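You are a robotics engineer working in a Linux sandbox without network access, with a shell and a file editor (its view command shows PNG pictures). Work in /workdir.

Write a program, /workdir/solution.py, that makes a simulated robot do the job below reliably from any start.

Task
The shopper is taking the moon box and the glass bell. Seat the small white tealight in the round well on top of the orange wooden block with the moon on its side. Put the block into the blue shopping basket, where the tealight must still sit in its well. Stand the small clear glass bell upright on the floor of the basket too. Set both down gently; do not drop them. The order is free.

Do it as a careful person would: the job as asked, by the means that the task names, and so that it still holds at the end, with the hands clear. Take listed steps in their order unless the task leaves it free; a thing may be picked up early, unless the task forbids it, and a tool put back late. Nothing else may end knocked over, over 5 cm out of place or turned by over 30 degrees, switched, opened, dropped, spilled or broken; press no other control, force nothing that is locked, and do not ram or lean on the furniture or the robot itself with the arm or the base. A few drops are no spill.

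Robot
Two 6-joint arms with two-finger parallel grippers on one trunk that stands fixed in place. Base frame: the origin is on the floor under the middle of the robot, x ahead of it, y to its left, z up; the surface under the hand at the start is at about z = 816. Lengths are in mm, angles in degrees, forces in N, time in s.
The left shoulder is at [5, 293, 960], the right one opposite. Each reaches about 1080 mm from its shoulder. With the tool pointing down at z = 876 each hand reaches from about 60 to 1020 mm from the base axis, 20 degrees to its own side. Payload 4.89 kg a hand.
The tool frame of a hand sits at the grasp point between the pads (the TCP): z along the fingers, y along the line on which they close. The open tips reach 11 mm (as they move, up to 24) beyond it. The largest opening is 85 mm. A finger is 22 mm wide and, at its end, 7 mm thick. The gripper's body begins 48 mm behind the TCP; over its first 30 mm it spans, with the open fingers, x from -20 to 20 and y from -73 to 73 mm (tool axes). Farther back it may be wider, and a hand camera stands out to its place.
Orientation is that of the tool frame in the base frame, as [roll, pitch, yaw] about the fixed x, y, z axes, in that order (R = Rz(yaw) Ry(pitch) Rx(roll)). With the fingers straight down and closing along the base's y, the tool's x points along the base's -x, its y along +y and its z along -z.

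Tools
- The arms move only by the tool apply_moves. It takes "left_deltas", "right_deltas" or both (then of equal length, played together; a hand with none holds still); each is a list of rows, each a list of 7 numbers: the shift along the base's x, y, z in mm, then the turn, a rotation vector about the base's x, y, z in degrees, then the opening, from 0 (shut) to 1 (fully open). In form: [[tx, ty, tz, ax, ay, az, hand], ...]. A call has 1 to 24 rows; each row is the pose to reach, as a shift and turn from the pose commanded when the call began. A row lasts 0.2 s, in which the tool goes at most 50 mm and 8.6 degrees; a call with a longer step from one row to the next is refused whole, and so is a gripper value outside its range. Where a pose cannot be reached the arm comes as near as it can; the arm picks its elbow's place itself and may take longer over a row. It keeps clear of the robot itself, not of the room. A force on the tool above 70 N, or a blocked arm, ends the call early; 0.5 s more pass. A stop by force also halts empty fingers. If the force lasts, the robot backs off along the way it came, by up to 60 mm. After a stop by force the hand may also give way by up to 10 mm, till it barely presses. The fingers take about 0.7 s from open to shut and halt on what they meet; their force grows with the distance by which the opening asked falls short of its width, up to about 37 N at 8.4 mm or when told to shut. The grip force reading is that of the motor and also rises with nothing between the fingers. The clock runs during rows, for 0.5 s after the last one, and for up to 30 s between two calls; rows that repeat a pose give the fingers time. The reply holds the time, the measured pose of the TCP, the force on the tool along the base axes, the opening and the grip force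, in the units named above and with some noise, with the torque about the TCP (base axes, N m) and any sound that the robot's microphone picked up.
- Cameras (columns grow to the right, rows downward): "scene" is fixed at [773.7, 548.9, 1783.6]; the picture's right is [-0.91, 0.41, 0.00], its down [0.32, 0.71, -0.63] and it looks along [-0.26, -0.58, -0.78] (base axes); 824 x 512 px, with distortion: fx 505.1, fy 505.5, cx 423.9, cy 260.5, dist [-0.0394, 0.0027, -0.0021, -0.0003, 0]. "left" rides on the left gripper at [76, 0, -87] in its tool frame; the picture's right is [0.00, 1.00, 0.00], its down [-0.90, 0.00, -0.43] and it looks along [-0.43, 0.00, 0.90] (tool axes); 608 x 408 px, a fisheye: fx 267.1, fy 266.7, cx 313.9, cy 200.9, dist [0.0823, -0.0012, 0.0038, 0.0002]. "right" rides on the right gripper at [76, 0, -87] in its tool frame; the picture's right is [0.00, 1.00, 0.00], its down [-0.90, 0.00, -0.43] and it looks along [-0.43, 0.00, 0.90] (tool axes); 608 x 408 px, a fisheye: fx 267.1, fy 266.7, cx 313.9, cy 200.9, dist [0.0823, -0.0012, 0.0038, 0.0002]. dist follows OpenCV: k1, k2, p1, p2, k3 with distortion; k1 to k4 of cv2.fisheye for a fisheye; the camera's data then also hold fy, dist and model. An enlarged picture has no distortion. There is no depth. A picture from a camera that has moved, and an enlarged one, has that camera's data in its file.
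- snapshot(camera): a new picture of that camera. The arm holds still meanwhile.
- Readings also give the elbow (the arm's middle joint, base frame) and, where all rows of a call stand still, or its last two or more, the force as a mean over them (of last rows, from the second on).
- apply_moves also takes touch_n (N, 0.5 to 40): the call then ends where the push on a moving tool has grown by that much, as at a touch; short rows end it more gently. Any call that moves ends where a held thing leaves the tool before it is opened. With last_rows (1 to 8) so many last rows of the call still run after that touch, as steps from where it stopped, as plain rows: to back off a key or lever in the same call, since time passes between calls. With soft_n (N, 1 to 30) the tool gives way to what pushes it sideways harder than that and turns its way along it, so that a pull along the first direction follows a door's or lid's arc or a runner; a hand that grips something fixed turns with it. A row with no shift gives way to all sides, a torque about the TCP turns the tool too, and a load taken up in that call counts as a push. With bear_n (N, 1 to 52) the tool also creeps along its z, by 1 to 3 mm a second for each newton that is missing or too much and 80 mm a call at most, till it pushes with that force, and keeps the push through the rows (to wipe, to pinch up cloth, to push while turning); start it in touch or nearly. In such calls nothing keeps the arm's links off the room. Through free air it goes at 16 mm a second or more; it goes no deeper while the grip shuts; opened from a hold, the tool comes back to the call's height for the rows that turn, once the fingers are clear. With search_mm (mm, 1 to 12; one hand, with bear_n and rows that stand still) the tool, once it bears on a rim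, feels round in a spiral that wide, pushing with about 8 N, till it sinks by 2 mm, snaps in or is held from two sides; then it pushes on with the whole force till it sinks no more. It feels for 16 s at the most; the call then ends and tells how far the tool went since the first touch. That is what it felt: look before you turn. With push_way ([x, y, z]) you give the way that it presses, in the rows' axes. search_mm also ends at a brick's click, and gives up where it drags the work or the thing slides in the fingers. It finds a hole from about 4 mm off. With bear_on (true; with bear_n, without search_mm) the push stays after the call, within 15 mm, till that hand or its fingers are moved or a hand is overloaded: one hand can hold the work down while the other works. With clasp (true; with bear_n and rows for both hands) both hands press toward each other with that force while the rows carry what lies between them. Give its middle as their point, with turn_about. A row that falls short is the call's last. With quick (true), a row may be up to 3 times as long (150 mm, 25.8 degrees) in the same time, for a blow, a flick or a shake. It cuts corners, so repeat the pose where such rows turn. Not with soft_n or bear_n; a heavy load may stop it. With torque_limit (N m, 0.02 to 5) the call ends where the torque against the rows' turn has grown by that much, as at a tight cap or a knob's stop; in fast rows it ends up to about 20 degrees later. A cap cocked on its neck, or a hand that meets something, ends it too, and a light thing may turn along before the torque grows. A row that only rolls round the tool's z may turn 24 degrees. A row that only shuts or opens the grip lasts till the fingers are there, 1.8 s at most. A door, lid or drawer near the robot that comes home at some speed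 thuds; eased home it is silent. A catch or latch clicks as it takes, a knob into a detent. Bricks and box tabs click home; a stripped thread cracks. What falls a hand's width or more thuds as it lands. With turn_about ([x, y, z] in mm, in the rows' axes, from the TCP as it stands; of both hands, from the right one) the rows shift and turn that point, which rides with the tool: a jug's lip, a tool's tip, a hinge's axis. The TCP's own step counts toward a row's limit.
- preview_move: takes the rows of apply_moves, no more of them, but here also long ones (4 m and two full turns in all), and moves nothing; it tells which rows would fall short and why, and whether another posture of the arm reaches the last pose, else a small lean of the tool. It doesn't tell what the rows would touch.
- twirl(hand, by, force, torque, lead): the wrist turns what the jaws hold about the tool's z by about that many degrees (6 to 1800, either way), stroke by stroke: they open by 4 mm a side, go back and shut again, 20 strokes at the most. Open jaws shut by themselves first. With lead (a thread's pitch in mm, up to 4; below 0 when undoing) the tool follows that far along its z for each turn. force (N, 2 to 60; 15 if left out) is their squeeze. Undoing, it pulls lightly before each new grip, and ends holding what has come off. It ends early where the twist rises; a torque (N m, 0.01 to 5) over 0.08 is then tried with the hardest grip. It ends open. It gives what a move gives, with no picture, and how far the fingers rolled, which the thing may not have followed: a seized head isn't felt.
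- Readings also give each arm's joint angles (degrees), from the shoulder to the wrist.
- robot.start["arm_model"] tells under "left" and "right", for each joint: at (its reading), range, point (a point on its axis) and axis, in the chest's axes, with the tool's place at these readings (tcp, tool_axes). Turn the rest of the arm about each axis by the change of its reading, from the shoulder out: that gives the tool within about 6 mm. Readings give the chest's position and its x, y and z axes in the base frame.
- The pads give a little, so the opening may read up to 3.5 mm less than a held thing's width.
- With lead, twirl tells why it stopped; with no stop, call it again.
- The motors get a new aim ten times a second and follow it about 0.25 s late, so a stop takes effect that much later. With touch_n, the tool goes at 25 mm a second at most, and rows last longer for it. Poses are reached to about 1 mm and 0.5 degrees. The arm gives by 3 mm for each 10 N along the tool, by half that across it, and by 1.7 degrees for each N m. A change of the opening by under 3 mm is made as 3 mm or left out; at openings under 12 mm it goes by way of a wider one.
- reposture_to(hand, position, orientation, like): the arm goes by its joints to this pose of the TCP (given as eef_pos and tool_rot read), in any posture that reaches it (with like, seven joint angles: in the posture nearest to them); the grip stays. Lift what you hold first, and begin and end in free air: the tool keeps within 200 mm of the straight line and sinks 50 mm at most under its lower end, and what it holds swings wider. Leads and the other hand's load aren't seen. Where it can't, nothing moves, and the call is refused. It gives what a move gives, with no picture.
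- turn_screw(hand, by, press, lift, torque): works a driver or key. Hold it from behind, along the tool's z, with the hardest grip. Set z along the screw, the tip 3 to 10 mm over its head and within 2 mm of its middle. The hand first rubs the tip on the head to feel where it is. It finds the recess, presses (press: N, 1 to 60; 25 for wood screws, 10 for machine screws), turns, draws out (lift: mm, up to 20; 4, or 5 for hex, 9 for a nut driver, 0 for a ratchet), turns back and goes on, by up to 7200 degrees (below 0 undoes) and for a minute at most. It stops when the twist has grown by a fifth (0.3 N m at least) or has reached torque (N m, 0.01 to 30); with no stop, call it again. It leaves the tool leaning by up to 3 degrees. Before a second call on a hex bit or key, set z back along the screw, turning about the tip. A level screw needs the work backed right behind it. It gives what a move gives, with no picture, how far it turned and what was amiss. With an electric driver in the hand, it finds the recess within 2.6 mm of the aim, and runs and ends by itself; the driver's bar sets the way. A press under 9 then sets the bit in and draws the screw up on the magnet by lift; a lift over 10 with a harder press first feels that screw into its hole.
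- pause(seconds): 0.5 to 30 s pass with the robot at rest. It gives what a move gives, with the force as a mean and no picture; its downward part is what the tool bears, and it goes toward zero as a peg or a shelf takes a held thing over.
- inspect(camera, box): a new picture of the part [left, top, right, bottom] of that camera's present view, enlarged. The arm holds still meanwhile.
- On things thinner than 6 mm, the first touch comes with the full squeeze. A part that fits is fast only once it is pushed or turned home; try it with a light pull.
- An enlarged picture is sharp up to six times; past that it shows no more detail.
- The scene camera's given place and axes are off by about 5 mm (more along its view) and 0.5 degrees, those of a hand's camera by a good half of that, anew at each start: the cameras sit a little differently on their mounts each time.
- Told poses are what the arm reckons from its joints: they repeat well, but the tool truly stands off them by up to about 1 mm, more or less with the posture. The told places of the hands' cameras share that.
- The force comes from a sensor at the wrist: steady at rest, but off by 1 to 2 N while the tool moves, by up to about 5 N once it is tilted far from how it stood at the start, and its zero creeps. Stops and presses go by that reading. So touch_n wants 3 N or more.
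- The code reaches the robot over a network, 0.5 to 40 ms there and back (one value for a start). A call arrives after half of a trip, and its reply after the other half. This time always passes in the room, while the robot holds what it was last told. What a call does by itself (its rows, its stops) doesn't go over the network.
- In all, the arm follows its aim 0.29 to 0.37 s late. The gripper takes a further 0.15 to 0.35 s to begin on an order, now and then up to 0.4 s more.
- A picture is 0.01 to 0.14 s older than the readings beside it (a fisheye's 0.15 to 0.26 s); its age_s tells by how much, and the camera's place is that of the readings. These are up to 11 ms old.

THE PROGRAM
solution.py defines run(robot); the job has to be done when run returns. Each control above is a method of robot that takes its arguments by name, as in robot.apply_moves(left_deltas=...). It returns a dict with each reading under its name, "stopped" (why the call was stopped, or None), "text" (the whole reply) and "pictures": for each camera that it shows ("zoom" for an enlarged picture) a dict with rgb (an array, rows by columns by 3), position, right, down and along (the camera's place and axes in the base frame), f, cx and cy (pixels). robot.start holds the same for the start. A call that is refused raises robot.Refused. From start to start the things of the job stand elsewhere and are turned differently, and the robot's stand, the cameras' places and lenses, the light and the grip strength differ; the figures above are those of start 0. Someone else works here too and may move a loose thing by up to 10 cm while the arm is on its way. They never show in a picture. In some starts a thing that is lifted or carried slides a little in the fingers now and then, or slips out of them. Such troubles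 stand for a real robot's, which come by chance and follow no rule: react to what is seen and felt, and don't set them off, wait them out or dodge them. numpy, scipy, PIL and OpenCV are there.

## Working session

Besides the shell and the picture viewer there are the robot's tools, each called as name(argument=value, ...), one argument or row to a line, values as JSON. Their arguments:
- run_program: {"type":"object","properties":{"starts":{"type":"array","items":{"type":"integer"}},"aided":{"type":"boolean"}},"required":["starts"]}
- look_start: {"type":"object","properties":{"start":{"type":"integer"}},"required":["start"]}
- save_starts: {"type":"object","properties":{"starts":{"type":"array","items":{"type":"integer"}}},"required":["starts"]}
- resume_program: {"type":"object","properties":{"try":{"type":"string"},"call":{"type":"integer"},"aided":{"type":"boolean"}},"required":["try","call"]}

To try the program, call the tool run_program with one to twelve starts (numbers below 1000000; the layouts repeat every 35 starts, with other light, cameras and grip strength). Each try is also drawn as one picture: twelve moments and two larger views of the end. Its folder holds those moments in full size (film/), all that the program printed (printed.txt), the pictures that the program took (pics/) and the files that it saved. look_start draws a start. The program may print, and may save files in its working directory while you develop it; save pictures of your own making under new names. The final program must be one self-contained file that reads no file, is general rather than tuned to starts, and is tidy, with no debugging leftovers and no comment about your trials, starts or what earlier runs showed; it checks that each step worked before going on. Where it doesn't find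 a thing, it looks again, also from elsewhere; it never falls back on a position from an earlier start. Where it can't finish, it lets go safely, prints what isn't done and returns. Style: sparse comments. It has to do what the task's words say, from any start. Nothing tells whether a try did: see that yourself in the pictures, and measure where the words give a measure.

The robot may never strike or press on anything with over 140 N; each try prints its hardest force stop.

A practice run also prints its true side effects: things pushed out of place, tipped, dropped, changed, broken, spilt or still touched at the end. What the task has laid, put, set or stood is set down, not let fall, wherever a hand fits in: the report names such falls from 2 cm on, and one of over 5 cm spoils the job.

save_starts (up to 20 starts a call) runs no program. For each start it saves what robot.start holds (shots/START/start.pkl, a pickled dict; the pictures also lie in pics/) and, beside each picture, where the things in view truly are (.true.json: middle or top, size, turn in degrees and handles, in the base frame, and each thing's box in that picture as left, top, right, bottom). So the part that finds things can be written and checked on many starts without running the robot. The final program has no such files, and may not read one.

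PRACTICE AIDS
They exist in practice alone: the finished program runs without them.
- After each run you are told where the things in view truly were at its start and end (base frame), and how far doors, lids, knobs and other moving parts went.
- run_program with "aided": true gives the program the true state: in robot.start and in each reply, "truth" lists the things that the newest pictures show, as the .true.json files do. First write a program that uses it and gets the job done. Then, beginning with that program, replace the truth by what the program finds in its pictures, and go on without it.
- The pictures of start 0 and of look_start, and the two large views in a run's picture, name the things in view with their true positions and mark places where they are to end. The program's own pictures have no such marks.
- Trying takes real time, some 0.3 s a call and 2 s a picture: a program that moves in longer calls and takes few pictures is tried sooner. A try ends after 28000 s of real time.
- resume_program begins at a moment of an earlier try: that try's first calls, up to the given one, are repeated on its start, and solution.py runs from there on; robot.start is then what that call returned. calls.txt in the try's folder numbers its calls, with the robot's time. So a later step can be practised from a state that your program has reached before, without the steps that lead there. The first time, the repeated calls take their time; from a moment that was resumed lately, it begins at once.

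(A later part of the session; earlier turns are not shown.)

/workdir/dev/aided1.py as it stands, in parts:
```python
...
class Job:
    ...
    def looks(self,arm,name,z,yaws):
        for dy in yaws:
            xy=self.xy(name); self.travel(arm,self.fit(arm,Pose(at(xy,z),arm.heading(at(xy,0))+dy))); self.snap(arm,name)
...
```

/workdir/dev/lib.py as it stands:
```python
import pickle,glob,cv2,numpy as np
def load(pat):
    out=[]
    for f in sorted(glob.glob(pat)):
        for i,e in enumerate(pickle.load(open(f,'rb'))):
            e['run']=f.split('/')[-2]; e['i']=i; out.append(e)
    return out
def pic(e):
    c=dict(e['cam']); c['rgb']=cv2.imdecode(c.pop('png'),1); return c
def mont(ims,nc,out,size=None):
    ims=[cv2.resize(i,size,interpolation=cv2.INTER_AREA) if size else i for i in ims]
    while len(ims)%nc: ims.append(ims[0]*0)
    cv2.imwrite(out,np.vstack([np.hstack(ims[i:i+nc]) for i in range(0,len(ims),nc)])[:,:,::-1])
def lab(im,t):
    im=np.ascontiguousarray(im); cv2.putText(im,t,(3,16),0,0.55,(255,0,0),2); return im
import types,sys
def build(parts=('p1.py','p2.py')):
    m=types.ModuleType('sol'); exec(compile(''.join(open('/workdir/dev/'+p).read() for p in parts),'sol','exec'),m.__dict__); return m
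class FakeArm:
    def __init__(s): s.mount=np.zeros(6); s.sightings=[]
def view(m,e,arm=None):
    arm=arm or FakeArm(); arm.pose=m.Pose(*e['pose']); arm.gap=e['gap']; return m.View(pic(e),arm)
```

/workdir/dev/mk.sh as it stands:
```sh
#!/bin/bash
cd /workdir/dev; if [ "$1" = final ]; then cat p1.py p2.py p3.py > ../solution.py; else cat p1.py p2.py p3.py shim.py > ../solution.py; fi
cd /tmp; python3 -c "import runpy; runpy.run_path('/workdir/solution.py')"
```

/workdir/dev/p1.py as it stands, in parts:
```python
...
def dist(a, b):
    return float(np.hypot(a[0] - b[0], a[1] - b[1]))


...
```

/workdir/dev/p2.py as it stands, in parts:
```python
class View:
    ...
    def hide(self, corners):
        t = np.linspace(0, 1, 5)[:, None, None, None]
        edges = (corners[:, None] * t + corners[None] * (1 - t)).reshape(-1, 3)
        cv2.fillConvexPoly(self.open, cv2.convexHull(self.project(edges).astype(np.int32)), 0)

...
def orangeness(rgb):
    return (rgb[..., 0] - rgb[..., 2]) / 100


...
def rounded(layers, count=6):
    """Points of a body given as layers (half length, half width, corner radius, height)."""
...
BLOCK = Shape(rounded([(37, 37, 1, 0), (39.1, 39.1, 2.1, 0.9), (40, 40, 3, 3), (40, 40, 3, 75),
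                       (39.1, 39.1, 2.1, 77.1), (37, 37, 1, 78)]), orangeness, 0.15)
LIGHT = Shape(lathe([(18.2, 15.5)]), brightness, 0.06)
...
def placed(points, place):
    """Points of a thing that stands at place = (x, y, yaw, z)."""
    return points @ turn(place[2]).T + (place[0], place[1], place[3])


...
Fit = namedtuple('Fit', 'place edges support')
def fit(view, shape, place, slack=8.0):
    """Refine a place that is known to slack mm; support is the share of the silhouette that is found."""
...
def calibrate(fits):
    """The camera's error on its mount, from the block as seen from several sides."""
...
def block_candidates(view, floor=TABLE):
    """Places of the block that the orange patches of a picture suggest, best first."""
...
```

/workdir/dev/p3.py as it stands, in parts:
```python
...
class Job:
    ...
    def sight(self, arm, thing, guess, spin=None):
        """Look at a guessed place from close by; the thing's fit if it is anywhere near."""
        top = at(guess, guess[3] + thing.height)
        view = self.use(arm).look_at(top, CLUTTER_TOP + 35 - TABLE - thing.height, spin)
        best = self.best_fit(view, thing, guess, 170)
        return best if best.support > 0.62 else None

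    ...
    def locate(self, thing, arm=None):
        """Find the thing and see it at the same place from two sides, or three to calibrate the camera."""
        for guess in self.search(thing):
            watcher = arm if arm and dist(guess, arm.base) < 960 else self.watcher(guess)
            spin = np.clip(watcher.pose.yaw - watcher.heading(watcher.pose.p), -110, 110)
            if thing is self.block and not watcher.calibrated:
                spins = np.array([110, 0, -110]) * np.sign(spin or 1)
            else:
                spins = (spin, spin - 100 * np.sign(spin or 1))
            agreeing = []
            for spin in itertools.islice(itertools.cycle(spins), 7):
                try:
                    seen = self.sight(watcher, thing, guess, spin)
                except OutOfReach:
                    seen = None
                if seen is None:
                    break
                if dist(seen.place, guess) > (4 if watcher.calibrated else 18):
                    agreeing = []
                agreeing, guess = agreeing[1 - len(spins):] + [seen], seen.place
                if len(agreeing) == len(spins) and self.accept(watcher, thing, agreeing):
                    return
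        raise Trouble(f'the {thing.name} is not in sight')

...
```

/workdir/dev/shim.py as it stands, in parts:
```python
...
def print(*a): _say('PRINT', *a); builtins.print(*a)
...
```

View /tmp/cal.png

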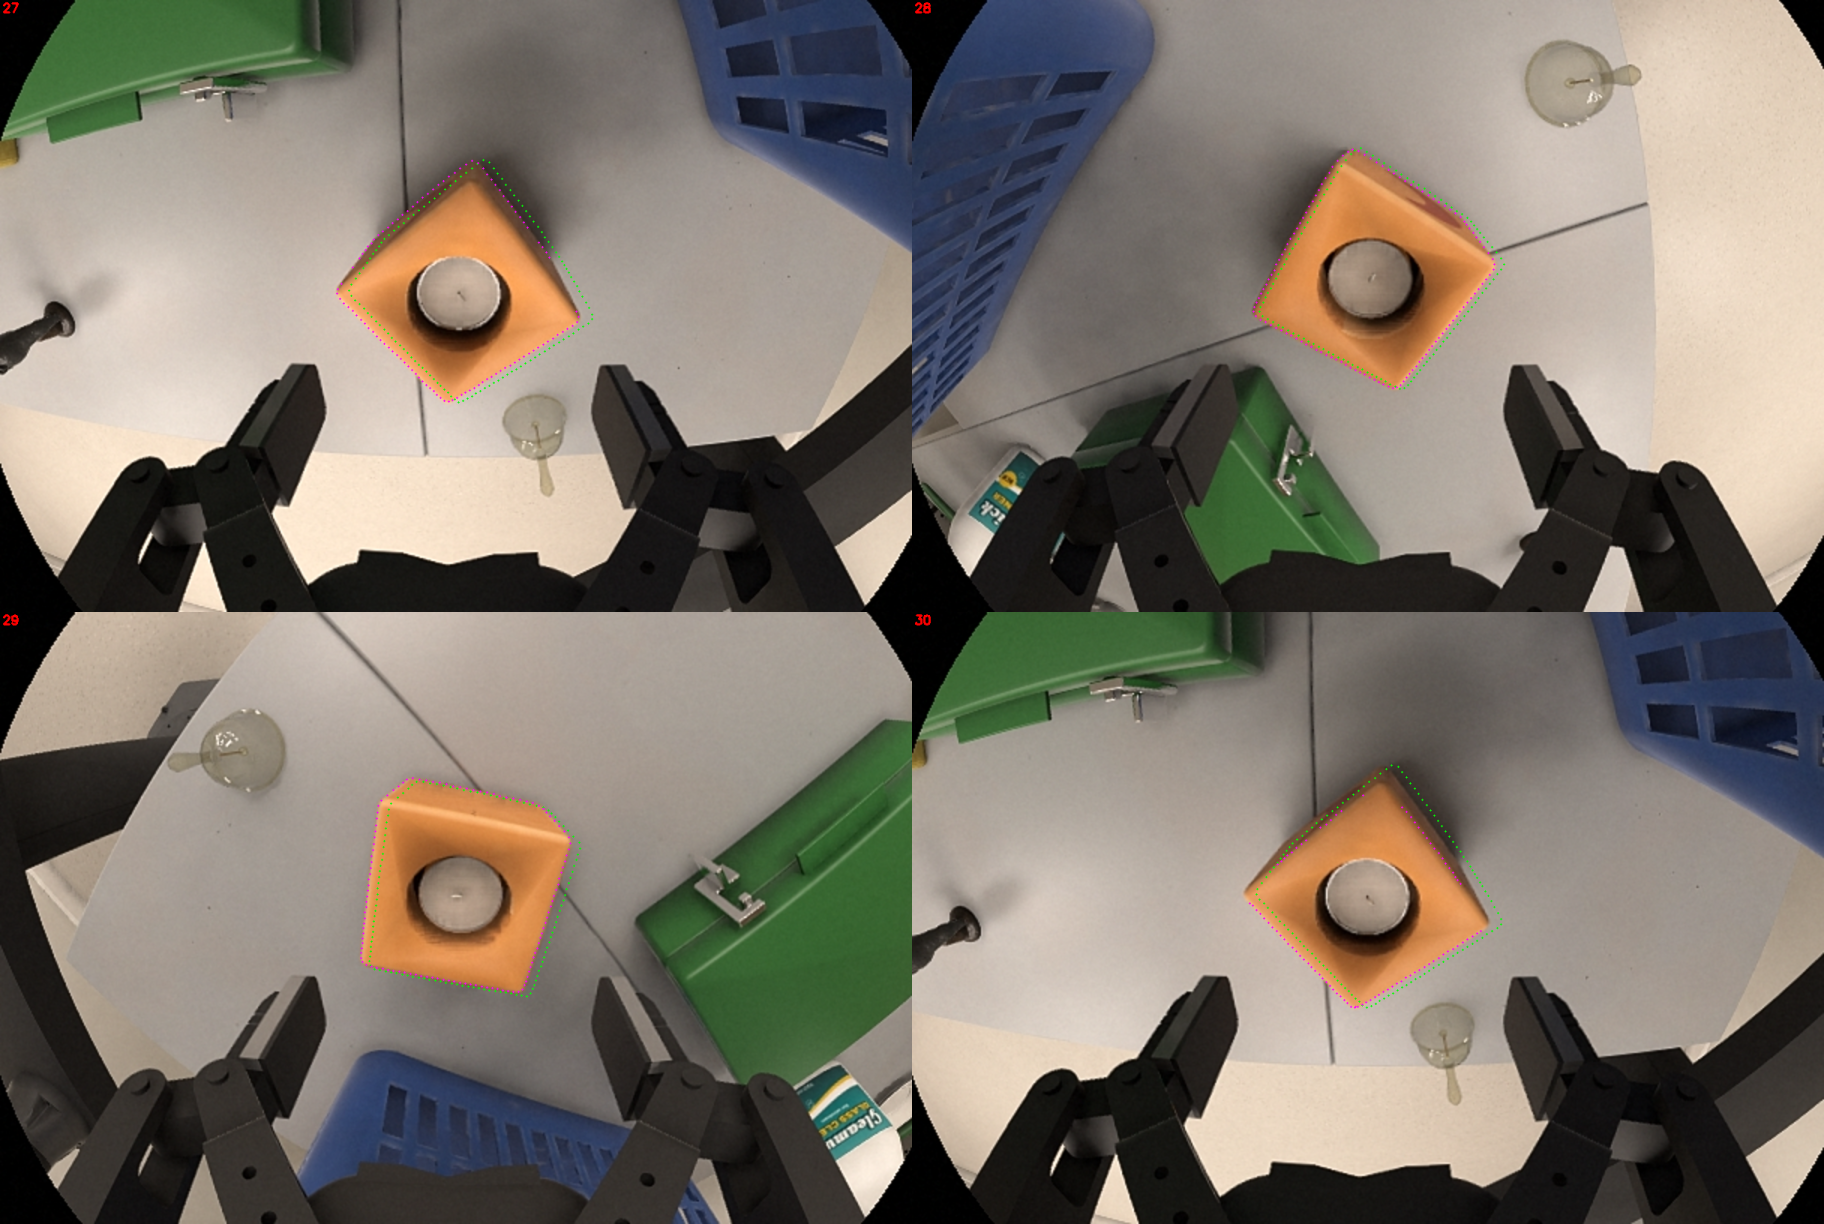

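```bash
cd /workdir/dev && cat > t_chan.py <<'E'
from lib import *
import multiprocessing as mp, sys
m=build()
CH={'cur':(m.orangeness,0.15),
    'norm40':(lambda r:(r[...,0]-r[...,2])/(r[...,0]+r[...,2]+40),0.08),
    'norm120':(lambda r:(r[...,0]-r[...,2])/(r[...,0]+r[...,2]+120),0.06),
    'log':(lambda r:np.log((r[...,0]+20)/(r[...,2]+20)),0.2),
    'overR':(lambda r:(r[...,0]-r[...,2])/(r[...,0]+30),0.12),
    }
def one(f):
    out=[]
    for e in load(f):
        T=e['truth']
        if 'moon box' not in T or e['load']=='moon box' or not e['mount'].any(): continue
        b=T['moon box']['centre']; p=e['pose'][0]
        if np.hypot(p[0]-b[0],p[1]-b[1])>80 or p[2]>1150 or T['moon box']['tilt']>0 or b[2]>860: continue
        a=FakeArm(); a.mount=e['mount']; v=view(m,e,a)
        if e['load']:
            pp,yaw,_=e['pose']; r=23 if e['load']=='tealight' else 28; h=16 if e['load']=='tealight' else 73; hang=34.7 if h==16 else 65
            v.hide(m.placed(m.rounded([(r,r,r-4,-3),(r,r,r-4,h+2)],3),(pp[0],pp[1],yaw,pp[2]-hang)))
        rng=np.random.default_rng(e['i']); row={}
        pl=np.array([b[0],b[1],T['moon box']['yaw'],b[2]-39.]); g=pl+np.r_[rng.normal(0,3,2),rng.normal(0,1),0]
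        for k,(c,s) in CH.items():
            m.BLOCK=m.BLOCK._replace(channel=c,step=s)
            r=m.fit(v,m.BLOCK,g); row[k]=(r.place[0]-pl[0],r.place[1]-pl[1],r.support/max(r.edges.share,.1),r.edges.share)
        out.append((e['run'],e['i'],e['load'],b[2],p[2],row))
    return out
if __name__=='__main__':
    R=sum(mp.Pool().map(one,sorted(glob.glob('/workdir/runs/01[0-4]*/log.pkl'))),[]); pickle.dump(R,open('/tmp/chan.pkl','wb'))
    for name,sel in (('free',lambda r:not r[2] and r[3]<857 and r[4]>950),('low',lambda r:not r[2] and r[3]<857 and r[4]<=950),('loaded',lambda r:r[2]=='tealight'),('basket',lambda r:r[3]>857)):
        S=[r for r in R if sel(r)]; print(name,len(S))
        for k in CH:
            a=np.array([r[5][k] for r in S]); d=np.hypot(a[:,0],a[:,1])
            print('  %8s err'%k,np.round(np.percentile(d,[50,90,99,100]),2),'support',np.round(np.percentile(a[:,2],[0,1,5,50]),2))
E
nproc; time OMP_NUM_THREADS=1 python3 t_chan.py
```

```text
2
free 194
       cur err [0.97 1.44 2.   5.92] support [0.48 0.76 0.97 1.  ]
    norm40 err [0.91 1.5  1.92 2.05] support [0.78 0.83 0.95 1.  ]
   norm120 err [0.94 1.42 1.92 1.97] support [0.8  0.89 0.98 1.  ]
       log err [0.91 1.54 1.95 2.79] support [0.49 0.79 0.93 1.  ]
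     overR err [0.91 1.42 1.9  2.01] support [0.82 0.88 0.98 1.  ]
low 134
       cur err [0.92 1.79 2.27 2.39] support [0.98 0.99 1.   1.  ]
    norm40 err [0.98 1.8  2.22 2.28] support [0.88 0.94 0.96 1.  ]
   norm120 err [0.95 1.77 2.2  2.3 ] support [0.95 0.96 0.98 1.  ]
       log err [0.97 1.8  2.2  2.29] support [0.89 0.91 0.96 1.  ]
     overR err [0.97 1.77 2.27 2.34] support [0.92 0.94 0.98 1.  ]
loaded 144
       cur err [0.93 1.45 1.72 2.19] support [0.81 0.93 1.   1.  ]
    norm40 err [ 0.84  1.45  2.09 18.49] support [0.81 0.97 1.   1.  ]
   norm120 err [ 0.85  1.41  2.05 18.36] support [0.81 0.98 1.   1.  ]
       log err [ 0.86  1.44  2.11 18.52] support [0.79 0.88 0.99 1.  ]
     overR err [ 0.84  1.45  2.04 18.55] support [0.77 0.97 1.   1.  ]
basket 91
       cur err [0.87 1.61 2.38 2.44] support [0.83 0.85 0.94 1.  ]
    norm40 err [0.88 1.67 2.23 2.36] support [0.94 0.96 0.99 1.  ]
   norm120 err [0.88 1.68 2.26 2.39] support [0.98 0.98 0.99 1.  ]
       log err [0.89 1.67 2.23 2.33] support [0.94 0.96 0.99 1.  ]
     overR err [0.87 1.67 2.24 2.42] support [0.93 0.97 0.99 1.  ]
real	1m38.177s
user	2m56.591s
sys	0m3.763s
```

```bash
cd /workdir/dev && cat > t_c2.py <<'E'
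from lib import *
R=pickle.load(open('/tmp/chan.pkl','rb'))
m=build(); ims=[]
for r in R:
    a=r[5]['norm120']; c=r[5]['cur']
    if np.hypot(*a[:2])>2.3 or np.hypot(*c[:2])>2.5 or a[2]<0.9: print(r[:5],np.round(a,2),np.round(c,2))
    if np.hypot(*a[:2])>3 or a[2]<0.85:
        e=load('/workdir/runs/%s/log.pkl'%r[0])[r[1]]; ims.append(lab(pic(e)['rgb'],r[0]+' %d'%r[1])); print(e['truth']['moon box'],e['pose'])
mont(ims,2,'/tmp/c2.png')
E
python3 t_c2.py
```

```text
('010_start51', 13, None, 855.0, np.float64(963.0)) [-0.28 -0.13  1.    1.  ] [ 4.05 -4.32  0.48  1.  ]
('011_start2103', 8, None, 855.0, np.float64(962.9)) [-0.68  0.06  0.8   1.  ] [-0.68  0.05  0.77  1.  ]
{'name': 'moon box', 'centre': [841.0, 180.0, 855.0], 'size': [80.0, 80.0, 78.0], 'yaw': 43.0, 'tilt': 0, 'foot_top_z': [816.0, 894.0]} (array([840.8, 179.4, 962.9]), np.float64(92.4), -1.2424117416441814e-17)
('012_start2', 13, 'tealight', 855.0, np.float64(965.1)) [  2.96 -18.12   0.81   0.49] [-0.67  1.19  1.    0.62]
{'name': 'moon box', 'centre': [665.0, 55.0, 855.0], 'size': [80.0, 80.0, 78.0], 'yaw': -170.0, 'tilt': 0, 'foot_top_z': [816.0, 894.0]} (array([661.6,  60. , 965.1]), np.float64(-50.29895279500565), -0.20000274156582498)
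('014_start10519', 35, None, 859.0, np.float64(967.1)) [-1.99  1.33  0.98  1.  ] [-2.01  1.38  0.98  1.  ]
('014_start18308', 8, None, 855.0, np.float64(963.2)) [0.47 0.03 0.82 1.  ] [0.42 0.14 0.74 1.  ]
{'name': 'moon box', 'centre': [841.0, 180.0, 855.0], 'size': [80.0, 80.0, 78.0], 'yaw': 43.0, 'tilt': 0, 'foot_top_z': [816.0, 894.0]} (array([842. , 180.2, 963.2]), np.float64(92.1), 0.0)
```

View /tmp/c2.png

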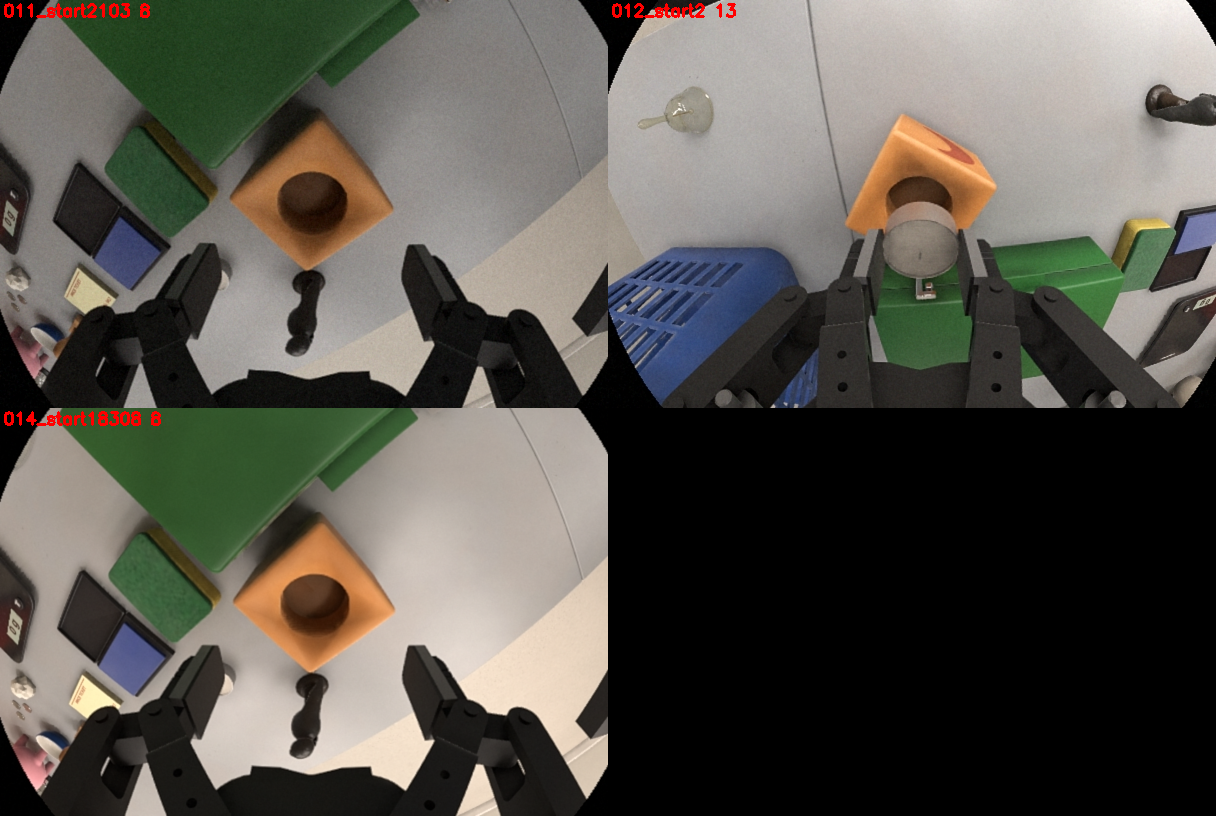

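```bash
cd /workdir/dev && cat > t_chan2.py <<'E'
from lib import *
import multiprocessing as mp, sys
m=build()
CH={'cur':(m.orangeness,0.15),
    'norm120':(lambda r:(r[...,0]-r[...,2])/(r[...,0]+r[...,2]+120),0.06)}
def one(f):
    out=[]; L=load(f)[:45]
    for e in L:
        T=e['truth']
        if 'moon box' not in T or e['load']=='moon box': continue
        b=T['moon box']['centre']; p=e['pose'][0]
        if T['moon box']['tilt']>0 or b[2]>860: continue
        if not (p[2]>1100 and e['i']<4 or e['load']=='tealight' and p[2]>990): continue
        a=FakeArm(); a.mount=e['mount']; v=view(m,e,a)
        if e['load']:
            pp,yaw,_=e['pose']; r=23; h=16; hang=34.7
            v.hide(m.placed(m.rounded([(r,r,r-4,-3),(r,r,r-4,h+2)],3),(pp[0],pp[1],yaw,pp[2]-hang)))
        row={}
        for k,(c,s) in CH.items():
            m.BLOCK=m.BLOCK._replace(channel=c,step=s)
            r=m.block_candidates(v); row[k]=[(m.dist(x.place,b),x.support) for x in r]
        out.append((e['run'],e['i'],e['load'],row))
    return out
if __name__=='__main__':
    R=sum(mp.Pool().map(one,sorted(glob.glob('/workdir/runs/01[0-4]*/log.pkl'))),[])
    for name,sel in (('far',lambda r:not r[2]),('loaded',lambda r:r[2])):
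        S=[r for r in R if sel(r)]; print(name,len(S))
        for k in CH:
            good=np.array([max([s for d,s in r[3][k] if d<7],default=0) for r in S]); bad=np.array([max([s for d,s in r[3][k] if d>=7],default=0) for r in S])
            print('  ',k,'true',np.round(np.percentile(good,[0,10,30,50]),2),(good>.78).sum(),(good>.45).sum(),'false',np.round(np.sort(bad)[-6:],2),'false wins',((bad>good)&(bad>.45)).sum())
E
time OMP_NUM_THREADS=1 python3 t_chan2.py
cat > t_cal2.py <<'E'
from lib import *
import re,ast,multiprocessing as mp
m=build()
CH={'cur':(m.orangeness,0.15),'norm120':(lambda r:(r[...,0]-r[...,2])/(r[...,0]+r[...,2]+120),0.06)}
def one(d):
    L=load(d+'/log.pkl'); out=[]; looks=[]
    for line in open(d+'/out.txt'):
        w=line.split()
        if w[1]=='look': looks.append(int(w[3]))
        if w[1]=='accept' and line.count('Fit')==3 and len(out)<8:
            pl=ast.literal_eval(re.findall(r'Fit(\[.*?\])',line)[0]); row={}
            for k,(c,s) in CH.items():
                m.BLOCK=m.BLOCK._replace(channel=c,step=s); a=FakeArm(); g=np.array(pl); fits=[]
                for i in looks[-3:]:
                    v=view(m,L[i],a); f=m.fit(v,m.BLOCK,g)
                    if f.support<.8: f=max([f]+m.block_candidates(v),key=lambda f:f.support)
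                    fits.append(f); g=f.place
                a.mount[:]=m.calibrate(fits); fits=[m.fit(f.edges.view,m.BLOCK,fits[-1].place) for f in fits]
                row[k]=(max(m.dist(f.place,fits[0].place) for f in fits),min(f.support for f in fits),np.abs(a.mount[:3]).max())
            out.append((d.split('/')[-1],row))
    return out
R=sum(mp.Pool().map(one,sorted(glob.glob('/workdir/runs/01[0-4]*'))),[]); print(len(R))
for k in CH:
    a=np.array([r[1][k] for r in R]); print(k,'spread',np.round(np.sort(a[:,0])[[len(a)//2,-12,-10,-8,-6,-4,-2,-1]],2),'support',np.round(np.sort(a[:,1])[:6],2),'mount',a[:,2].max())
E
time OMP_NUM_THREADS=1 python3 t_cal2.py
```

```text
far 138
   cur true [0.   0.48 0.85 0.99] 106 125 false [1. 1. 1. 1. 1. 1.] false wins 9
   norm120 true [0.   0.41 0.92 1.  ] 107 122 false [0.97 0.97 1.   1.   1.   1.  ] false wins 11
loaded 48
   cur true [0.   0.7  0.72 0.72] 0 47 false [0.11 0.11 0.12 0.12 0.12 0.52] false wins 1
   norm120 true [0.68 0.71 0.72 0.72] 0 48 false [0.07 0.1  0.11 0.13 0.13 0.13] false wins 0
98
cur spread [0.23 0.42 0.45 0.58 3.25 3.43 3.82 5.15] support [0.   0.68 0.7  0.75 0.76 0.77] mount 8.81872502133539
norm120 spread [0.22 0.38 0.4  0.42 0.45 0.5  0.51 0.54] support [0.81 0.83 0.85 0.87 0.91 0.92] mount 8.68235332977367
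real	1m0.995s
user	1m47.474s
sys	0m3.479s

real	0m54.035s
user	1m32.813s
sys	0m2.150s
```

```bash
cd /workdir/dev && cp p2.py p2_v2.py && cp p3.py p3_v2.py && python3 - <<'E'
s=open('p2.py').read()
s=s.replace("    return (rgb[..., 0] - rgb[..., 2]) / 100\n","    return (rgb[..., 0] - rgb[..., 2]) / (rgb[..., 0] + rgb[..., 2] + 120)\n")
s=s.replace("(37, 37, 1, 78)]), orangeness, 0.15)","(37, 37, 1, 78)]), orangeness, 0.06)")
open('p2.py','w').write(s)
s=open('p3.py').read()
old="""            for spin in itertools.islice(itertools.cycle(spins), 7):
                try:
                    seen = self.sight(watcher, thing, guess, spin)
"""
new="""            for aside, spin in itertools.product((0, 30, -30), spins):
                try:
                    seen = self.sight(watcher, thing, guess, spin + aside)
"""
assert old in s
s=s.replace(old,new)
open('p3.py','w').write(s)
E
diff p2.py p2_v2.py; diff p3.py p3_v2.py; ./mk.sh; for r in ../runs/014*; do echo $r $(grep -c "look " $r/out.txt); done; grep -h "still_there" ../runs/01[0-4]*/out.txt | awk '{print $4}' | sort | uniq -c; grep "still_there.*None" ../runs/01[014]*/out.txt | cut -c1-120
```

```text
86c86
<     return (rgb[..., 0] - rgb[..., 2]) / (rgb[..., 0] + rgb[..., 2] + 120)
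---
>     return (rgb[..., 0] - rgb[..., 2]) / 100
119c119
<                        (39.1, 39.1, 2.1, 77.1), (37, 37, 1, 78)]), orangeness, 0.06)
---
>                        (39.1, 39.1, 2.1, 77.1), (37, 37, 1, 78)]), orangeness, 0.15)
173c173
<             for aside, spin in itertools.product((0, 30, -30), spins):
---
>             for spin in itertools.islice(itertools.cycle(spins), 7):
175c175
<                     seen = self.sight(watcher, thing, guess, spin + aside)
---
>                     seen = self.sight(watcher, thing, guess, spin)
../runs/014_start10519 36
../runs/014_start10522 41
../runs/014_start14409 29
../runs/014_start14417 29
../runs/014_start18308 36
../runs/014_start18319 36
../runs/014_start23706 172
../runs/014_start23713 33
../runs/014_start28324 29
../runs/014_start28345 29
    143 glass
    230 moon
    109 tealight
../runs/010_start22/out.txt:  50.5 still_there left moon box -> None 
../runs/010_start55/out.txt: 147.9 still_there right glass bell -> None 
../runs/010_start56/out.txt: 146.9 still_there right glass bell -> None 
../runs/011_start105029/out.txt:  53.6 still_there left tealight -> None 
../runs/011_start10508/out.txt:  52.8 still_there left tealight -> None 
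../runs/011_start1052/out.txt:  55.0 still_there left tealight -> None 
```

run_program(
  starts=[23706,412071,58233,731904,266518,90417,644380,157762,983125,305649,77790,520866],
)

```text
start 23706: the program ran to its end; ended at 294 s after 144 calls; force stops 0; side effects: none; picture: runs/015_start23706/film.png
truly, at the start (base frame, mm): tealight middle [913.0, 426.0, 824.0], turned -128.0 degrees; moon box candle well top [750.0, 183.0, 864.0], turned 96.0 degrees; moon box middle [750.0, 183.0, 855.0], turned 101.0 degrees; shopping basket middle [737.0, -305.0, 931.0], turned 156.0 degrees; glass bell middle [551.0, 77.0, 852.0], turned -161.0 degrees; basket top [737.0, -305.0, 820.0], turned 156.0 degrees; shopping basket right handle middle [588.0, -242.0, 1050.0], turned to 90.0 degrees (shut 90.0, open -12.0)
truly, at the end (base frame, mm): tealight middle [665.0, -296.0, 876.0], turned 150.0 degrees; moon box candle well top [664.0, -296.0, 868.0], turned 61.0 degrees; moon box middle [664.0, -296.0, 859.0], turned 66.0 degrees; shopping basket middle [737.0, -305.0, 931.0], turned 156.0 degrees; glass bell middle [801.0, -356.0, 856.0], turned 169.0 degrees; basket top [737.0, -305.0, 820.0], turned 156.0 degrees; shopping basket right handle middle [588.0, -242.0, 1050.0], turned to 90.0 degrees (shut 90.0, open -12.0)
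truly, parts that move: shopping basket right handle turns from 90 (shut) to -12 (open) degrees: 90 at the start, 90 to 90 on the way, 90 at the end; shopping basket left handle turns from 90 (shut) to -12 (open) degrees: 90 at the start, 90 to 90 on the way, 90 at the end; cash box catch turns from 0 (shut) to 90 (open) degrees: 0 at the start, 0 to 0 on the way, 0 at the end; cash box lid turns from 0 (shut) to 100 (open) degrees: -0 at the start, -0 to -0 on the way, -0 at the end; cloth drawer slides from 0 (shut) to 340 (open) mm: 0 at the start, 0 to 0 on the way, 0 at the end; ink pad lid turns from 0 (shut) to 180 (open) degrees: 180 at the start, 180 to 180 on the way, 180 at the end
Done.

start 412071: the program ran to its end; ended at 230 s after 110 calls; force stops 0; side effects: none; picture: runs/015_start412071/film.png
truly, at the start (base frame, mm): tealight middle [720.0, 258.0, 824.0], turned 79.0 degrees; moon box candle well top [578.0, 173.0, 864.0], turned -52.0 degrees; moon box middle [578.0, 173.0, 855.0], turned -47.0 degrees; shopping basket middle [699.0, -327.0, 931.0], turned 114.0 degrees; glass bell middle [602.0, 54.0, 852.0], turned 0.0 degrees; basket top [699.0, -327.0, 820.0], turned 114.0 degrees; shopping basket right handle middle [633.0, -180.0, 1050.0], turned to 90.0 degrees (shut 90.0, open -12.0)
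truly, at the end (base frame, mm): tealight middle [718.0, -401.0, 876.0], turned 50.0 degrees; moon box candle well top [718.0, -401.0, 868.0], turned -72.0 degrees; moon box middle [718.0, -401.0, 859.0], turned -67.0 degrees; shopping basket middle [699.0, -327.0, 931.0], turned 114.0 degrees; glass bell middle [699.0, -246.0, 856.0], turned -4.0 degrees; basket top [699.0, -327.0, 820.0], turned 114.0 degrees
truly, parts that move: shopping basket right handle turns from 90 (shut) to -12 (open) degrees: 90 at the start, 90 to 90 on the way, 90 at the end; shopping basket left handle turns from 90 (shut) to -12 (open) degrees: 90 at the start, 90 to 90 on the way, 90 at the end; cash box catch turns from 0 (shut) to 90 (open) degrees: 0 at the start, 0 to 0 on the way, 0 at the end; cash box lid turns from 0 (shut) to 100 (open) degrees: -0 at the start, -0 to -0 on the way, -0 at the end; cloth drawer slides from 0 (shut) to 340 (open) mm: 0 at the start, 0 to 0 on the way, 0 at the end; ink pad lid turns from 0 (shut) to 180 (open) degrees: 180 at the start, 180 to 180 on the way, 180 at the end; spray bottle trigger turns from 0 (shut) to 20 (open) degrees: -0 at the start, -0 to -0 on the way, -0 at the end
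Done.

start 58233: the program ran to its end; ended at 224 s after 110 calls; force stops 0; side effects: none; picture: runs/015_start58233/film.png
truly, at the start (base frame, mm): tealight middle [747.0, 270.0, 824.0], turned 72.0 degrees; moon box candle well top [610.0, 98.0, 864.0], turned 80.0 degrees; moon box middle [610.0, 98.0, 855.0], turned 85.0 degrees; shopping basket middle [641.0, -338.0, 931.0], turned -32.0 degrees; glass bell middle [726.0, 8.0, 852.0], turned 87.0 degrees; basket top [641.0, -338.0, 820.0], turned -32.0 degrees; shopping basket left handle middle [504.0, -251.0, 1050.0], turned to 90.0 degrees (shut 90.0, open -12.0)
truly, at the end (base frame, mm): tealight middle [698.0, -395.0, 876.0], turned -1.0 degrees; moon box candle well top [698.0, -396.0, 868.0], turned 52.0 degrees; moon box middle [698.0, -396.0, 859.0], turned 57.0 degrees; shopping basket middle [641.0, -338.0, 931.0], turned -32.0 degrees; glass bell middle [573.0, -316.0, 856.0], turned 60.0 degrees; basket top [641.0, -338.0, 820.0], turned -32.0 degrees; shopping basket left handle middle [504.0, -251.0, 1050.0], turned to 90.0 degrees (shut 90.0, open -12.0)
truly, parts that move: shopping basket left handle turns from 90 (shut) to -12 (open) degrees: 90 at the start, 90 to 90 on the way, 90 at the end; shopping basket right handle turns from 90 (shut) to -12 (open) degrees: 90 at the start, 90 to 90 on the way, 90 at the end; cash box catch turns from 0 (shut) to 90 (open) degrees: 0 at the start, 0 to 0 on the way, 0 at the end; cash box lid turns from 0 (shut) to 100 (open) degrees: -0 at the start, -0 to -0 on the way, -0 at the end; cloth drawer slides from 0 (shut) to 340 (open) mm: 0 at the start, 0 to 0 on the way, 0 at the end; ink pad lid turns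 from 0 (shut) to 180 (open) degrees: 180 at the start, 180 to 180 on the way, 180 at the end; spray bottle trigger turns from 0 (shut) to 20 (open) degrees: -0 at the start, -0 to -0 on the way, -0 at the end
Done.

start 731904: the program ran to its end; ended at 251 s after 121 calls; force stops 0; side effects: none; picture: runs/015_start731904/film.png
truly, at the start (base frame, mm): tealight middle [886.0, 439.0, 824.0], turned -91.0 degrees; moon box candle well top [751.0, 156.0, 864.0], turned 167.0 degrees; moon box middle [751.0, 156.0, 855.0], turned 172.0 degrees; shopping basket middle [723.0, -298.0, 931.0], turned -45.0 degrees; glass bell middle [606.0, -35.0, 852.0], turned -149.0 degrees; basket top [723.0, -298.0, 820.0], turned -45.0 degrees; shopping basket left handle middle [609.0, -183.0, 1050.0], turned to 90.0 degrees (shut 90.0, open -12.0)
truly, at the end (base frame, mm): tealight middle [768.0, -366.0, 876.0], turned -52.0 degrees; moon box candle well top [768.0, -366.0, 868.0], turned -140.0 degrees; moon box middle [768.0, -366.0, 859.0], turned -135.0 degrees; shopping basket middle [722.0, -298.0, 931.0], turned -45.0 degrees; glass bell middle [673.0, -250.0, 856.0], turned 22.0 degrees; basket top [722.0, -298.0, 820.0], turned -45.0 degrees; shopping basket left handle middle [608.0, -183.0, 1050.0], turned to 90.0 degrees (shut 90.0, open -12.0)
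truly, parts that move: shopping basket left handle turns from 90 (shut) to -12 (open) degrees: 90 at the start, 90 to 90 on the way, 90 at the end; shopping basket right handle turns from 90 (shut) to -12 (open) degrees: 90 at the start, 90 to 90 on the way, 90 at the end; cash box catch turns from 0 (shut) to 90 (open) degrees: 0 at the start, 0 to 0 on the way, 0 at the end; cash box lid turns from 0 (shut) to 100 (open) degrees: -0 at the start, -0 to -0 on the way, -0 at the end; cloth drawer slides from 0 (shut) to 340 (open) mm: 0 at the start, 0 to 0 on the way, 0 at the end; ink pad lid turns from 0 (shut) to 180 (open) degrees: 180 at the start, 180 to 180 on the way, 180 at the end; spray bottle trigger turns from 0 (shut) to 20 (open) degrees: -0 at the start, -0 to -0 on the way, -0 at the end; kitchen scale tare button slides from 0 (shut) to 2 (open) mm: -0 at the start, -0 to -0 on the way, -0 at the end
Trouble: the tealight is no longer where it was.
Done.

start 266518: the program ran to its end; ended at 222 s after 104 calls; force stops 0; side effects: none; picture: runs/015_start266518/film.png
truly, at the start (base frame, mm): tealight middle [747.0, 270.0, 824.0], turned 72.0 degrees; moon box candle well top [610.0, 98.0, 864.0], turned 80.0 degrees; moon box middle [610.0, 98.0, 855.0], turned 85.0 degrees; shopping basket middle [641.0, -338.0, 931.0], turned -32.0 degrees; glass bell middle [726.0, 8.0, 852.0], turned 87.0 degrees; basket top [641.0, -338.0, 820.0], turned -32.0 degrees; shopping basket left handle middle [504.0, -251.0, 1050.0], turned to 90.0 degrees (shut 90.0, open -12.0)
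truly, at the end (base frame, mm): tealight middle [698.0, -390.0, 876.0], turned 1.0 degrees; moon box candle well top [698.0, -390.0, 868.0], turned 54.0 degrees; moon box middle [698.0, -390.0, 859.0], turned 59.0 degrees; shopping basket middle [641.0, -338.0, 931.0], turned -32.0 degrees; glass bell middle [571.0, -312.0, 856.0], turned 61.0 degrees; basket top [641.0, -338.0, 820.0], turned -32.0 degrees; shopping basket left handle middle [504.0, -251.0, 1050.0], turned to 90.0 degrees (shut 90.0, open -12.0)
truly, parts that move: shopping basket left handle turns from 90 (shut) to -12 (open) degrees: 90 at the start, 90 to 90 on the way, 90 at the end; shopping basket right handle turns from 90 (shut) to -12 (open) degrees: 90 at the start, 90 to 90 on the way, 90 at the end; cash box catch turns from 0 (shut) to 90 (open) degrees: 0 at the start, 0 to 0 on the way, 0 at the end; cash box lid turns from 0 (shut) to 100 (open) degrees: -0 at the start, -0 to -0 on the way, -0 at the end; cloth drawer slides from 0 (shut) to 340 (open) mm: 0 at the start, 0 to 0 on the way, 0 at the end; ink pad lid turns from 0 (shut) to 180 (open) degrees: 180 at the start, 180 to 180 on the way, 180 at the end; spray bottle trigger turns from 0 (shut) to 20 (open) degrees: -0 at the start, -0 to -0 on the way, -0 at the end
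Done.

start 90417: the program ran to its end; ended at 321 s after 156 calls; force stops 0; side effects: none; picture: runs/015_start90417/film.png
truly, at the start (base frame, mm): tealight middle [805.0, 121.0, 824.0], turned -10.0 degrees; moon box candle well top [701.0, 311.0, 864.0], turned -126.0 degrees; moon box middle [701.0, 311.0, 855.0], turned -121.0 degrees; shopping basket middle [758.0, -263.0, 931.0], turned -45.0 degrees; glass bell middle [493.0, 67.0, 852.0], turned -115.0 degrees; basket top [758.0, -263.0, 820.0], turned -45.0 degrees; shopping basket left handle middle [644.0, -148.0, 1050.0], turned to 90.0 degrees (shut 90.0, open -12.0)
truly, at the end (base frame, mm): tealight middle [805.0, -332.0, 876.0], turned -12.0 degrees; moon box candle well top [805.0, -330.0, 868.0], turned -140.0 degrees; moon box middle [805.0, -330.0, 859.0], turned -135.0 degrees; shopping basket middle [758.0, -263.0, 931.0], turned -45.0 degrees; glass bell middle [701.0, -225.0, 856.0], turned -169.0 degrees; basket top [758.0, -263.0, 820.0], turned -45.0 degrees
truly, parts that move: shopping basket left handle turns from 90 (shut) to -12 (open) degrees: 90 at the start, 90 to 90 on the way, 90 at the end; shopping basket right handle turns from 90 (shut) to -12 (open) degrees: 90 at the start, 90 to 90 on the way, 90 at the end; cash box catch turns from 0 (shut) to 90 (open) degrees: 0 at the start, 0 to 0 on the way, 0 at the end; cash box lid turns from 0 (shut) to 100 (open) degrees: -0 at the start, -0 to -0 on the way, -0 at the end; cloth drawer slides from 0 (shut) to 340 (open) mm: 0 at the start, 0 to 0 on the way, 0 at the end; ink pad lid turns from 0 (shut) to 180 (open) degrees: 180 at the start, 180 to 180 on the way, 180 at the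 end; spray bottle trigger turns from 0 (shut) to 20 (open) degrees: -0 at the start, -0 to -0 on the way, -0 at the end
Done.

start 644380: the program ran to its end; ended at 234 s after 109 calls; force stops 0; side effects: none; picture: runs/015_start644380/film.png
truly, at the start (base frame, mm): tealight middle [790.0, 330.0, 824.0], turned 18.0 degrees; moon box candle well top [553.0, 157.0, 864.0], turned -141.0 degrees; moon box middle [553.0, 157.0, 855.0], turned -136.0 degrees; shopping basket middle [683.0, -315.0, 931.0], turned -46.0 degrees; glass bell middle [636.0, 220.0, 852.0], turned -27.0 degrees; basket top [683.0, -315.0, 820.0], turned -46.0 degrees; shopping basket left handle middle [571.0, -199.0, 1050.0], turned to 90.0 degrees (shut 90.0, open -12.0)
truly, at the end (base frame, mm): tealight middle [728.0, -380.0, 876.0], turned 13.0 degrees; moon box candle well top [727.0, -382.0, 868.0], turned -140.0 degrees; moon box middle [727.0, -382.0, 859.0], turned -135.0 degrees; shopping basket middle [683.0, -315.0, 931.0], turned -46.0 degrees; glass bell middle [625.0, -276.0, 856.0], turned -81.0 degrees; basket top [683.0, -315.0, 820.0], turned -46.0 degrees; shopping basket left handle middle [571.0, -199.0, 1050.0], turned to 90.0 degrees (shut 90.0, open -12.0)
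truly, parts that move: shopping basket left handle turns from 90 (shut) to -12 (open) degrees: 90 at the start, 90 to 90 on the way, 90 at the end; shopping basket right handle turns from 90 (shut) to -12 (open) degrees: 90 at the start, 90 to 90 on the way, 90 at the end; cash box catch turns from 0 (shut) to 90 (open) degrees: 0 at the start, 0 to 0 on the way, 0 at the end; cash box lid turns from 0 (shut) to 100 (open) degrees: -0 at the start, -0 to -0 on the way, -0 at the end; cloth drawer slides from 0 (shut) to 340 (open) mm: 0 at the start, 0 to 0 on the way, 0 at the end; ink pad lid turns from 0 (shut) to 180 (open) degrees: 180 at the start, 180 to 180 on the way, 180 at the end; spray bottle trigger turns from 0 (shut) to 20 (open) degrees: -0 at the start, -0 to -0 on the way, -0 at the end
Done.

start 157762: the program ran to its end; ended at 242 s after 119 calls; force stops 0; side effects: none; picture: runs/015_start157762/film.png
truly, at the start (base frame, mm): tealight middle [673.0, 283.0, 824.0], turned 45.0 degrees; moon box candle well top [625.0, 83.0, 864.0], turned 156.0 degrees; moon box middle [625.0, 83.0, 855.0], turned 161.0 degrees; shopping basket middle [613.0, -301.0, 931.0], turned -48.0 degrees; glass bell middle [491.0, -13.0, 852.0], turned -144.0 degrees; basket top [613.0, -301.0, 820.0], turned -48.0 degrees; shopping basket left handle middle [505.0, -180.0, 1050.0], turned to 90.0 degrees (shut 90.0, open -12.0); shopping basket right handle middle [723.0, -420.0, 1050.0], turned to 90.0 degrees (shut 90.0, open -12.0)
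truly, at the end (base frame, mm): tealight middle [660.0, -367.0, 876.0], turned 3.0 degrees; moon box candle well top [657.0, -370.0, 868.0], turned 127.0 degrees; moon box middle [657.0, -370.0, 859.0], turned 132.0 degrees; shopping basket middle [613.0, -301.0, 931.0], turned -48.0 degrees; glass bell middle [567.0, -249.0, 856.0], turned -134.0 degrees; shopping basket left handle middle [505.0, -180.0, 1050.0], turned to 90.0 degrees (shut 90.0, open -12.0)
truly, parts that move: shopping basket left handle turns from 90 (shut) to -12 (open) degrees: 90 at the start, 90 to 90 on the way, 90 at the end; shopping basket right handle turns from 90 (shut) to -12 (open) degrees: 90 at the start, 90 to 90 on the way, 90 at the end; cash box catch turns from 0 (shut) to 90 (open) degrees: 0 at the start, 0 to 0 on the way, 0 at the end; cash box lid turns from 0 (shut) to 100 (open) degrees: -0 at the start, -0 to -0 on the way, -0 at the end; cloth drawer slides from 0 (shut) to 340 (open) mm: 0 at the start, 0 to 0 on the way, 0 at the end; ink pad lid turns from 0 (shut) to 180 (open) degrees: 180 at the start, 180 to 180 on the way, 180 at the end; spray bottle trigger turns from 0 (shut) to 20 (open) degrees: -0 at the start, -0 to -0 on the way, -0 at the end
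Trouble: the tealight is no longer where it was.
Done.

start 983125: the program ran to its end; ended at 227 s after 108 calls; force stops 0; side effects: none; picture: runs/015_start983125/film.png
truly, at the start (base frame, mm): tealight middle [737.0, 252.0, 824.0], turned -165.0 degrees; moon box candle well top [629.0, 178.0, 864.0], turned -43.0 degrees; moon box middle [629.0, 178.0, 855.0], turned -38.0 degrees; shopping basket middle [706.0, -344.0, 931.0], turned 118.0 degrees; glass bell middle [592.0, 9.0, 852.0], turned -180.0 degrees; basket top [706.0, -344.0, 820.0], turned 118.0 degrees; shopping basket right handle middle [630.0, -201.0, 1050.0], turned to 90.0 degrees (shut 90.0, open -12.0); shopping basket left handle middle [780.0, -487.0, 1050.0], turned to 90.0 degrees (shut 90.0, open -12.0)
truly, at the end (base frame, mm): tealight middle [732.0, -424.0, 876.0], turned 172.0 degrees; moon box candle well top [732.0, -422.0, 868.0], turned -67.0 degrees; moon box middle [732.0, -422.0, 859.0], turned -62.0 degrees; shopping basket middle [706.0, -344.0, 931.0], turned 118.0 degrees; glass bell middle [677.0, -283.0, 856.0], turned -178.0 degrees
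truly, parts that move: shopping basket right handle turns from 90 (shut) to -12 (open) degrees: 90 at the start, 90 to 90 on the way, 90 at the end; shopping basket left handle turns from 90 (shut) to -12 (open) degrees: 90 at the start, 90 to 90 on the way, 90 at the end; cash box catch turns from 0 (shut) to 90 (open) degrees: 0 at the start, 0 to 0 on the way, 0 at the end; cash box lid turns from 0 (shut) to 100 (open) degrees: -0 at the start, -0 to -0 on the way, -0 at the end; cloth drawer slides from 0 (shut) to 340 (open) mm: 0 at the start, 0 to 0 on the way, 0 at the end; ink pad lid turns from 0 (shut) to 180 (open) degrees: 180 at the start, 180 to 180 on the way, 180 at the end; spray bottle trigger turns from 0 (shut) to 20 (open) degrees: -0 at the start, -0 to -0 on the way, -0 at the end
Done.

start 305649: the program ran to its end; ended at 225 s after 111 calls; force stops 0; side effects: none; picture: runs/015_start305649/film.png
truly, at the start (base frame, mm): tealight middle [882.0, 442.0, 824.0], turned -8.0 degrees; moon box candle well top [641.0, 209.0, 864.0], turned 178.0 degrees; moon box middle [641.0, 209.0, 855.0], turned -177.0 degrees; shopping basket middle [754.0, -229.0, 931.0], turned 132.0 degrees; glass bell middle [551.0, 80.0, 852.0], turned -138.0 degrees; basket top [754.0, -229.0, 820.0], turned 132.0 degrees; shopping basket right handle middle [644.0, -110.0, 1050.0], turned to 90.0 degrees (shut 90.0, open -12.0)
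truly, at the end (base frame, mm): tealight middle [796.0, -295.0, 876.0], turned -31.0 degrees; moon box candle well top [796.0, -296.0, 868.0], turned -143.0 degrees; moon box middle [796.0, -296.0, 859.0], turned -138.0 degrees; shopping basket middle [754.0, -229.0, 931.0], turned 132.0 degrees; glass bell middle [697.0, -185.0, 856.0], turned 171.0 degrees; basket top [754.0, -229.0, 820.0], turned 132.0 degrees
truly, parts that move: shopping basket right handle turns from 90 (shut) to -12 (open) degrees: 90 at the start, 90 to 90 on the way, 90 at the end; shopping basket left handle turns from 90 (shut) to -12 (open) degrees: 90 at the start, 90 to 90 on the way, 90 at the end; cash box catch turns from 0 (shut) to 90 (open) degrees: 0 at the start, 0 to 0 on the way, 0 at the end; cash box lid turns from 0 (shut) to 100 (open) degrees: -0 at the start, -0 to -0 on the way, -0 at the end; cloth drawer slides from 0 (shut) to 340 (open) mm: 0 at the start, 0 to 0 on the way, 0 at the end; ink pad lid turns from 0 (shut) to 180 (open) degrees: 180 at the start, 180 to 180 on the way, 180 at the end; kitchen scale tare button slides from 0 (shut) to 2 (open) mm: -0 at the start, -0 to -0 on the way, -0 at the end; spray bottle trigger turns from 0 (shut) to 20 (open) degrees: -0 at the start, -0 to -0 on the way, -0 at the end
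Done.

start 77790: the program ran to its end; ended at 231 s after 107 calls; force stops 0; side effects: none; picture: runs/015_start77790/film.png
truly, at the start (base frame, mm): tealight middle [680.0, 142.0, 824.0], turned -19.0 degrees; moon box candle well top [510.0, 76.0, 864.0], turned -124.0 degrees; moon box middle [510.0, 76.0, 855.0], turned -119.0 degrees; shopping basket middle [711.0, -403.0, 931.0], turned 136.0 degrees; glass bell middle [449.0, -129.0, 852.0], turned 126.0 degrees; basket top [711.0, -403.0, 820.0], turned 136.0 degrees; shopping basket right handle middle [595.0, -291.0, 1050.0], turned to 90.0 degrees (shut 90.0, open -12.0)
truly, at the end (base frame, mm): tealight middle [755.0, -465.0, 876.0], turned -50.0 degrees; moon box middle [756.0, -467.0, 859.0], turned -135.0 degrees; shopping basket middle [711.0, -403.0, 931.0], turned 136.0 degrees; glass bell middle [649.0, -361.0, 856.0], turned 91.0 degrees; shopping basket right handle middle [595.0, -291.0, 1050.0], turned to 90.0 degrees (shut 90.0, open -12.0)
truly, parts that move: shopping basket right handle turns from 90 (shut) to -12 (open) degrees: 90 at the start, 90 to 90 on the way, 90 at the end; shopping basket left handle turns from 90 (shut) to -12 (open) degrees: 90 at the start, 90 to 90 on the way, 90 at the end; cash box catch turns from 0 (shut) to 90 (open) degrees: 0 at the start, 0 to 0 on the way, 0 at the end; cash box lid turns from 0 (shut) to 100 (open) degrees: -0 at the start, -0 to -0 on the way, -0 at the end; cloth drawer slides from 0 (shut) to 340 (open) mm: 0 at the start, 0 to 0 on the way, 0 at the end; ink pad lid turns from 0 (shut) to 180 (open) degrees: 180 at the start, 180 to 180 on the way, 180 at the end; spray bottle trigger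 turns from 0 (shut) to 20 (open) degrees: -0 at the start, -0 to -0 on the way, -0 at the end
Done.

start 520866: the program ran to its end; ended at 230 s after 109 calls; force stops 0; side effects: none; picture: runs/015_start520866/film.png
truly, at the start (base frame, mm): tealight middle [738.0, 383.0, 824.0], turned 46.0 degrees; moon box candle well top [665.0, 170.0, 864.0], turned 110.0 degrees; moon box middle [665.0, 170.0, 855.0], turned 115.0 degrees; shopping basket middle [710.0, -235.0, 931.0], turned -38.0 degrees; glass bell middle [489.0, 28.0, 852.0], turned 51.0 degrees; basket top [710.0, -235.0, 820.0], turned -38.0 degrees; shopping basket left handle middle [583.0, -134.0, 1050.0], turned to 90.0 degrees (shut 90.0, open -12.0)
truly, at the end (base frame, mm): tealight middle [770.0, -298.0, 876.0], turned 68.0 degrees; moon box candle well top [771.0, -299.0, 868.0], turned 137.0 degrees; moon box middle [771.0, -299.0, 859.0], turned 142.0 degrees; shopping basket middle [710.0, -235.0, 931.0], turned -38.0 degrees; glass bell middle [652.0, -207.0, 856.0], turned 11.0 degrees; basket top [710.0, -235.0, 820.0], turned -38.0 degrees
truly, parts that move: shopping basket left handle turns from 90 (shut) to -12 (open) degrees: 90 at the start, 90 to 90 on the way, 90 at the end; shopping basket right handle turns from 90 (shut) to -12 (open) degrees: 90 at the start, 90 to 90 on the way, 90 at the end; cash box catch turns from 0 (shut) to 90 (open) degrees: 0 at the start, 0 to 0 on the way, 0 at the end; cash box lid turns from 0 (shut) to 100 (open) degrees: -0 at the start, -0 to -0 on the way, -0 at the end; cloth drawer slides from 0 (shut) to 340 (open) mm: 0 at the start, 0 to 0 on the way, 0 at the end; ink pad lid turns from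 0 (shut) to 180 (open) degrees: 180 at the start, 180 to 180 on the way, 180 at the end; spray bottle trigger turns from 0 (shut) to 20 (open) degrees: -0 at the start, -0 to -0 on the way, -0 at the end
Done.
```

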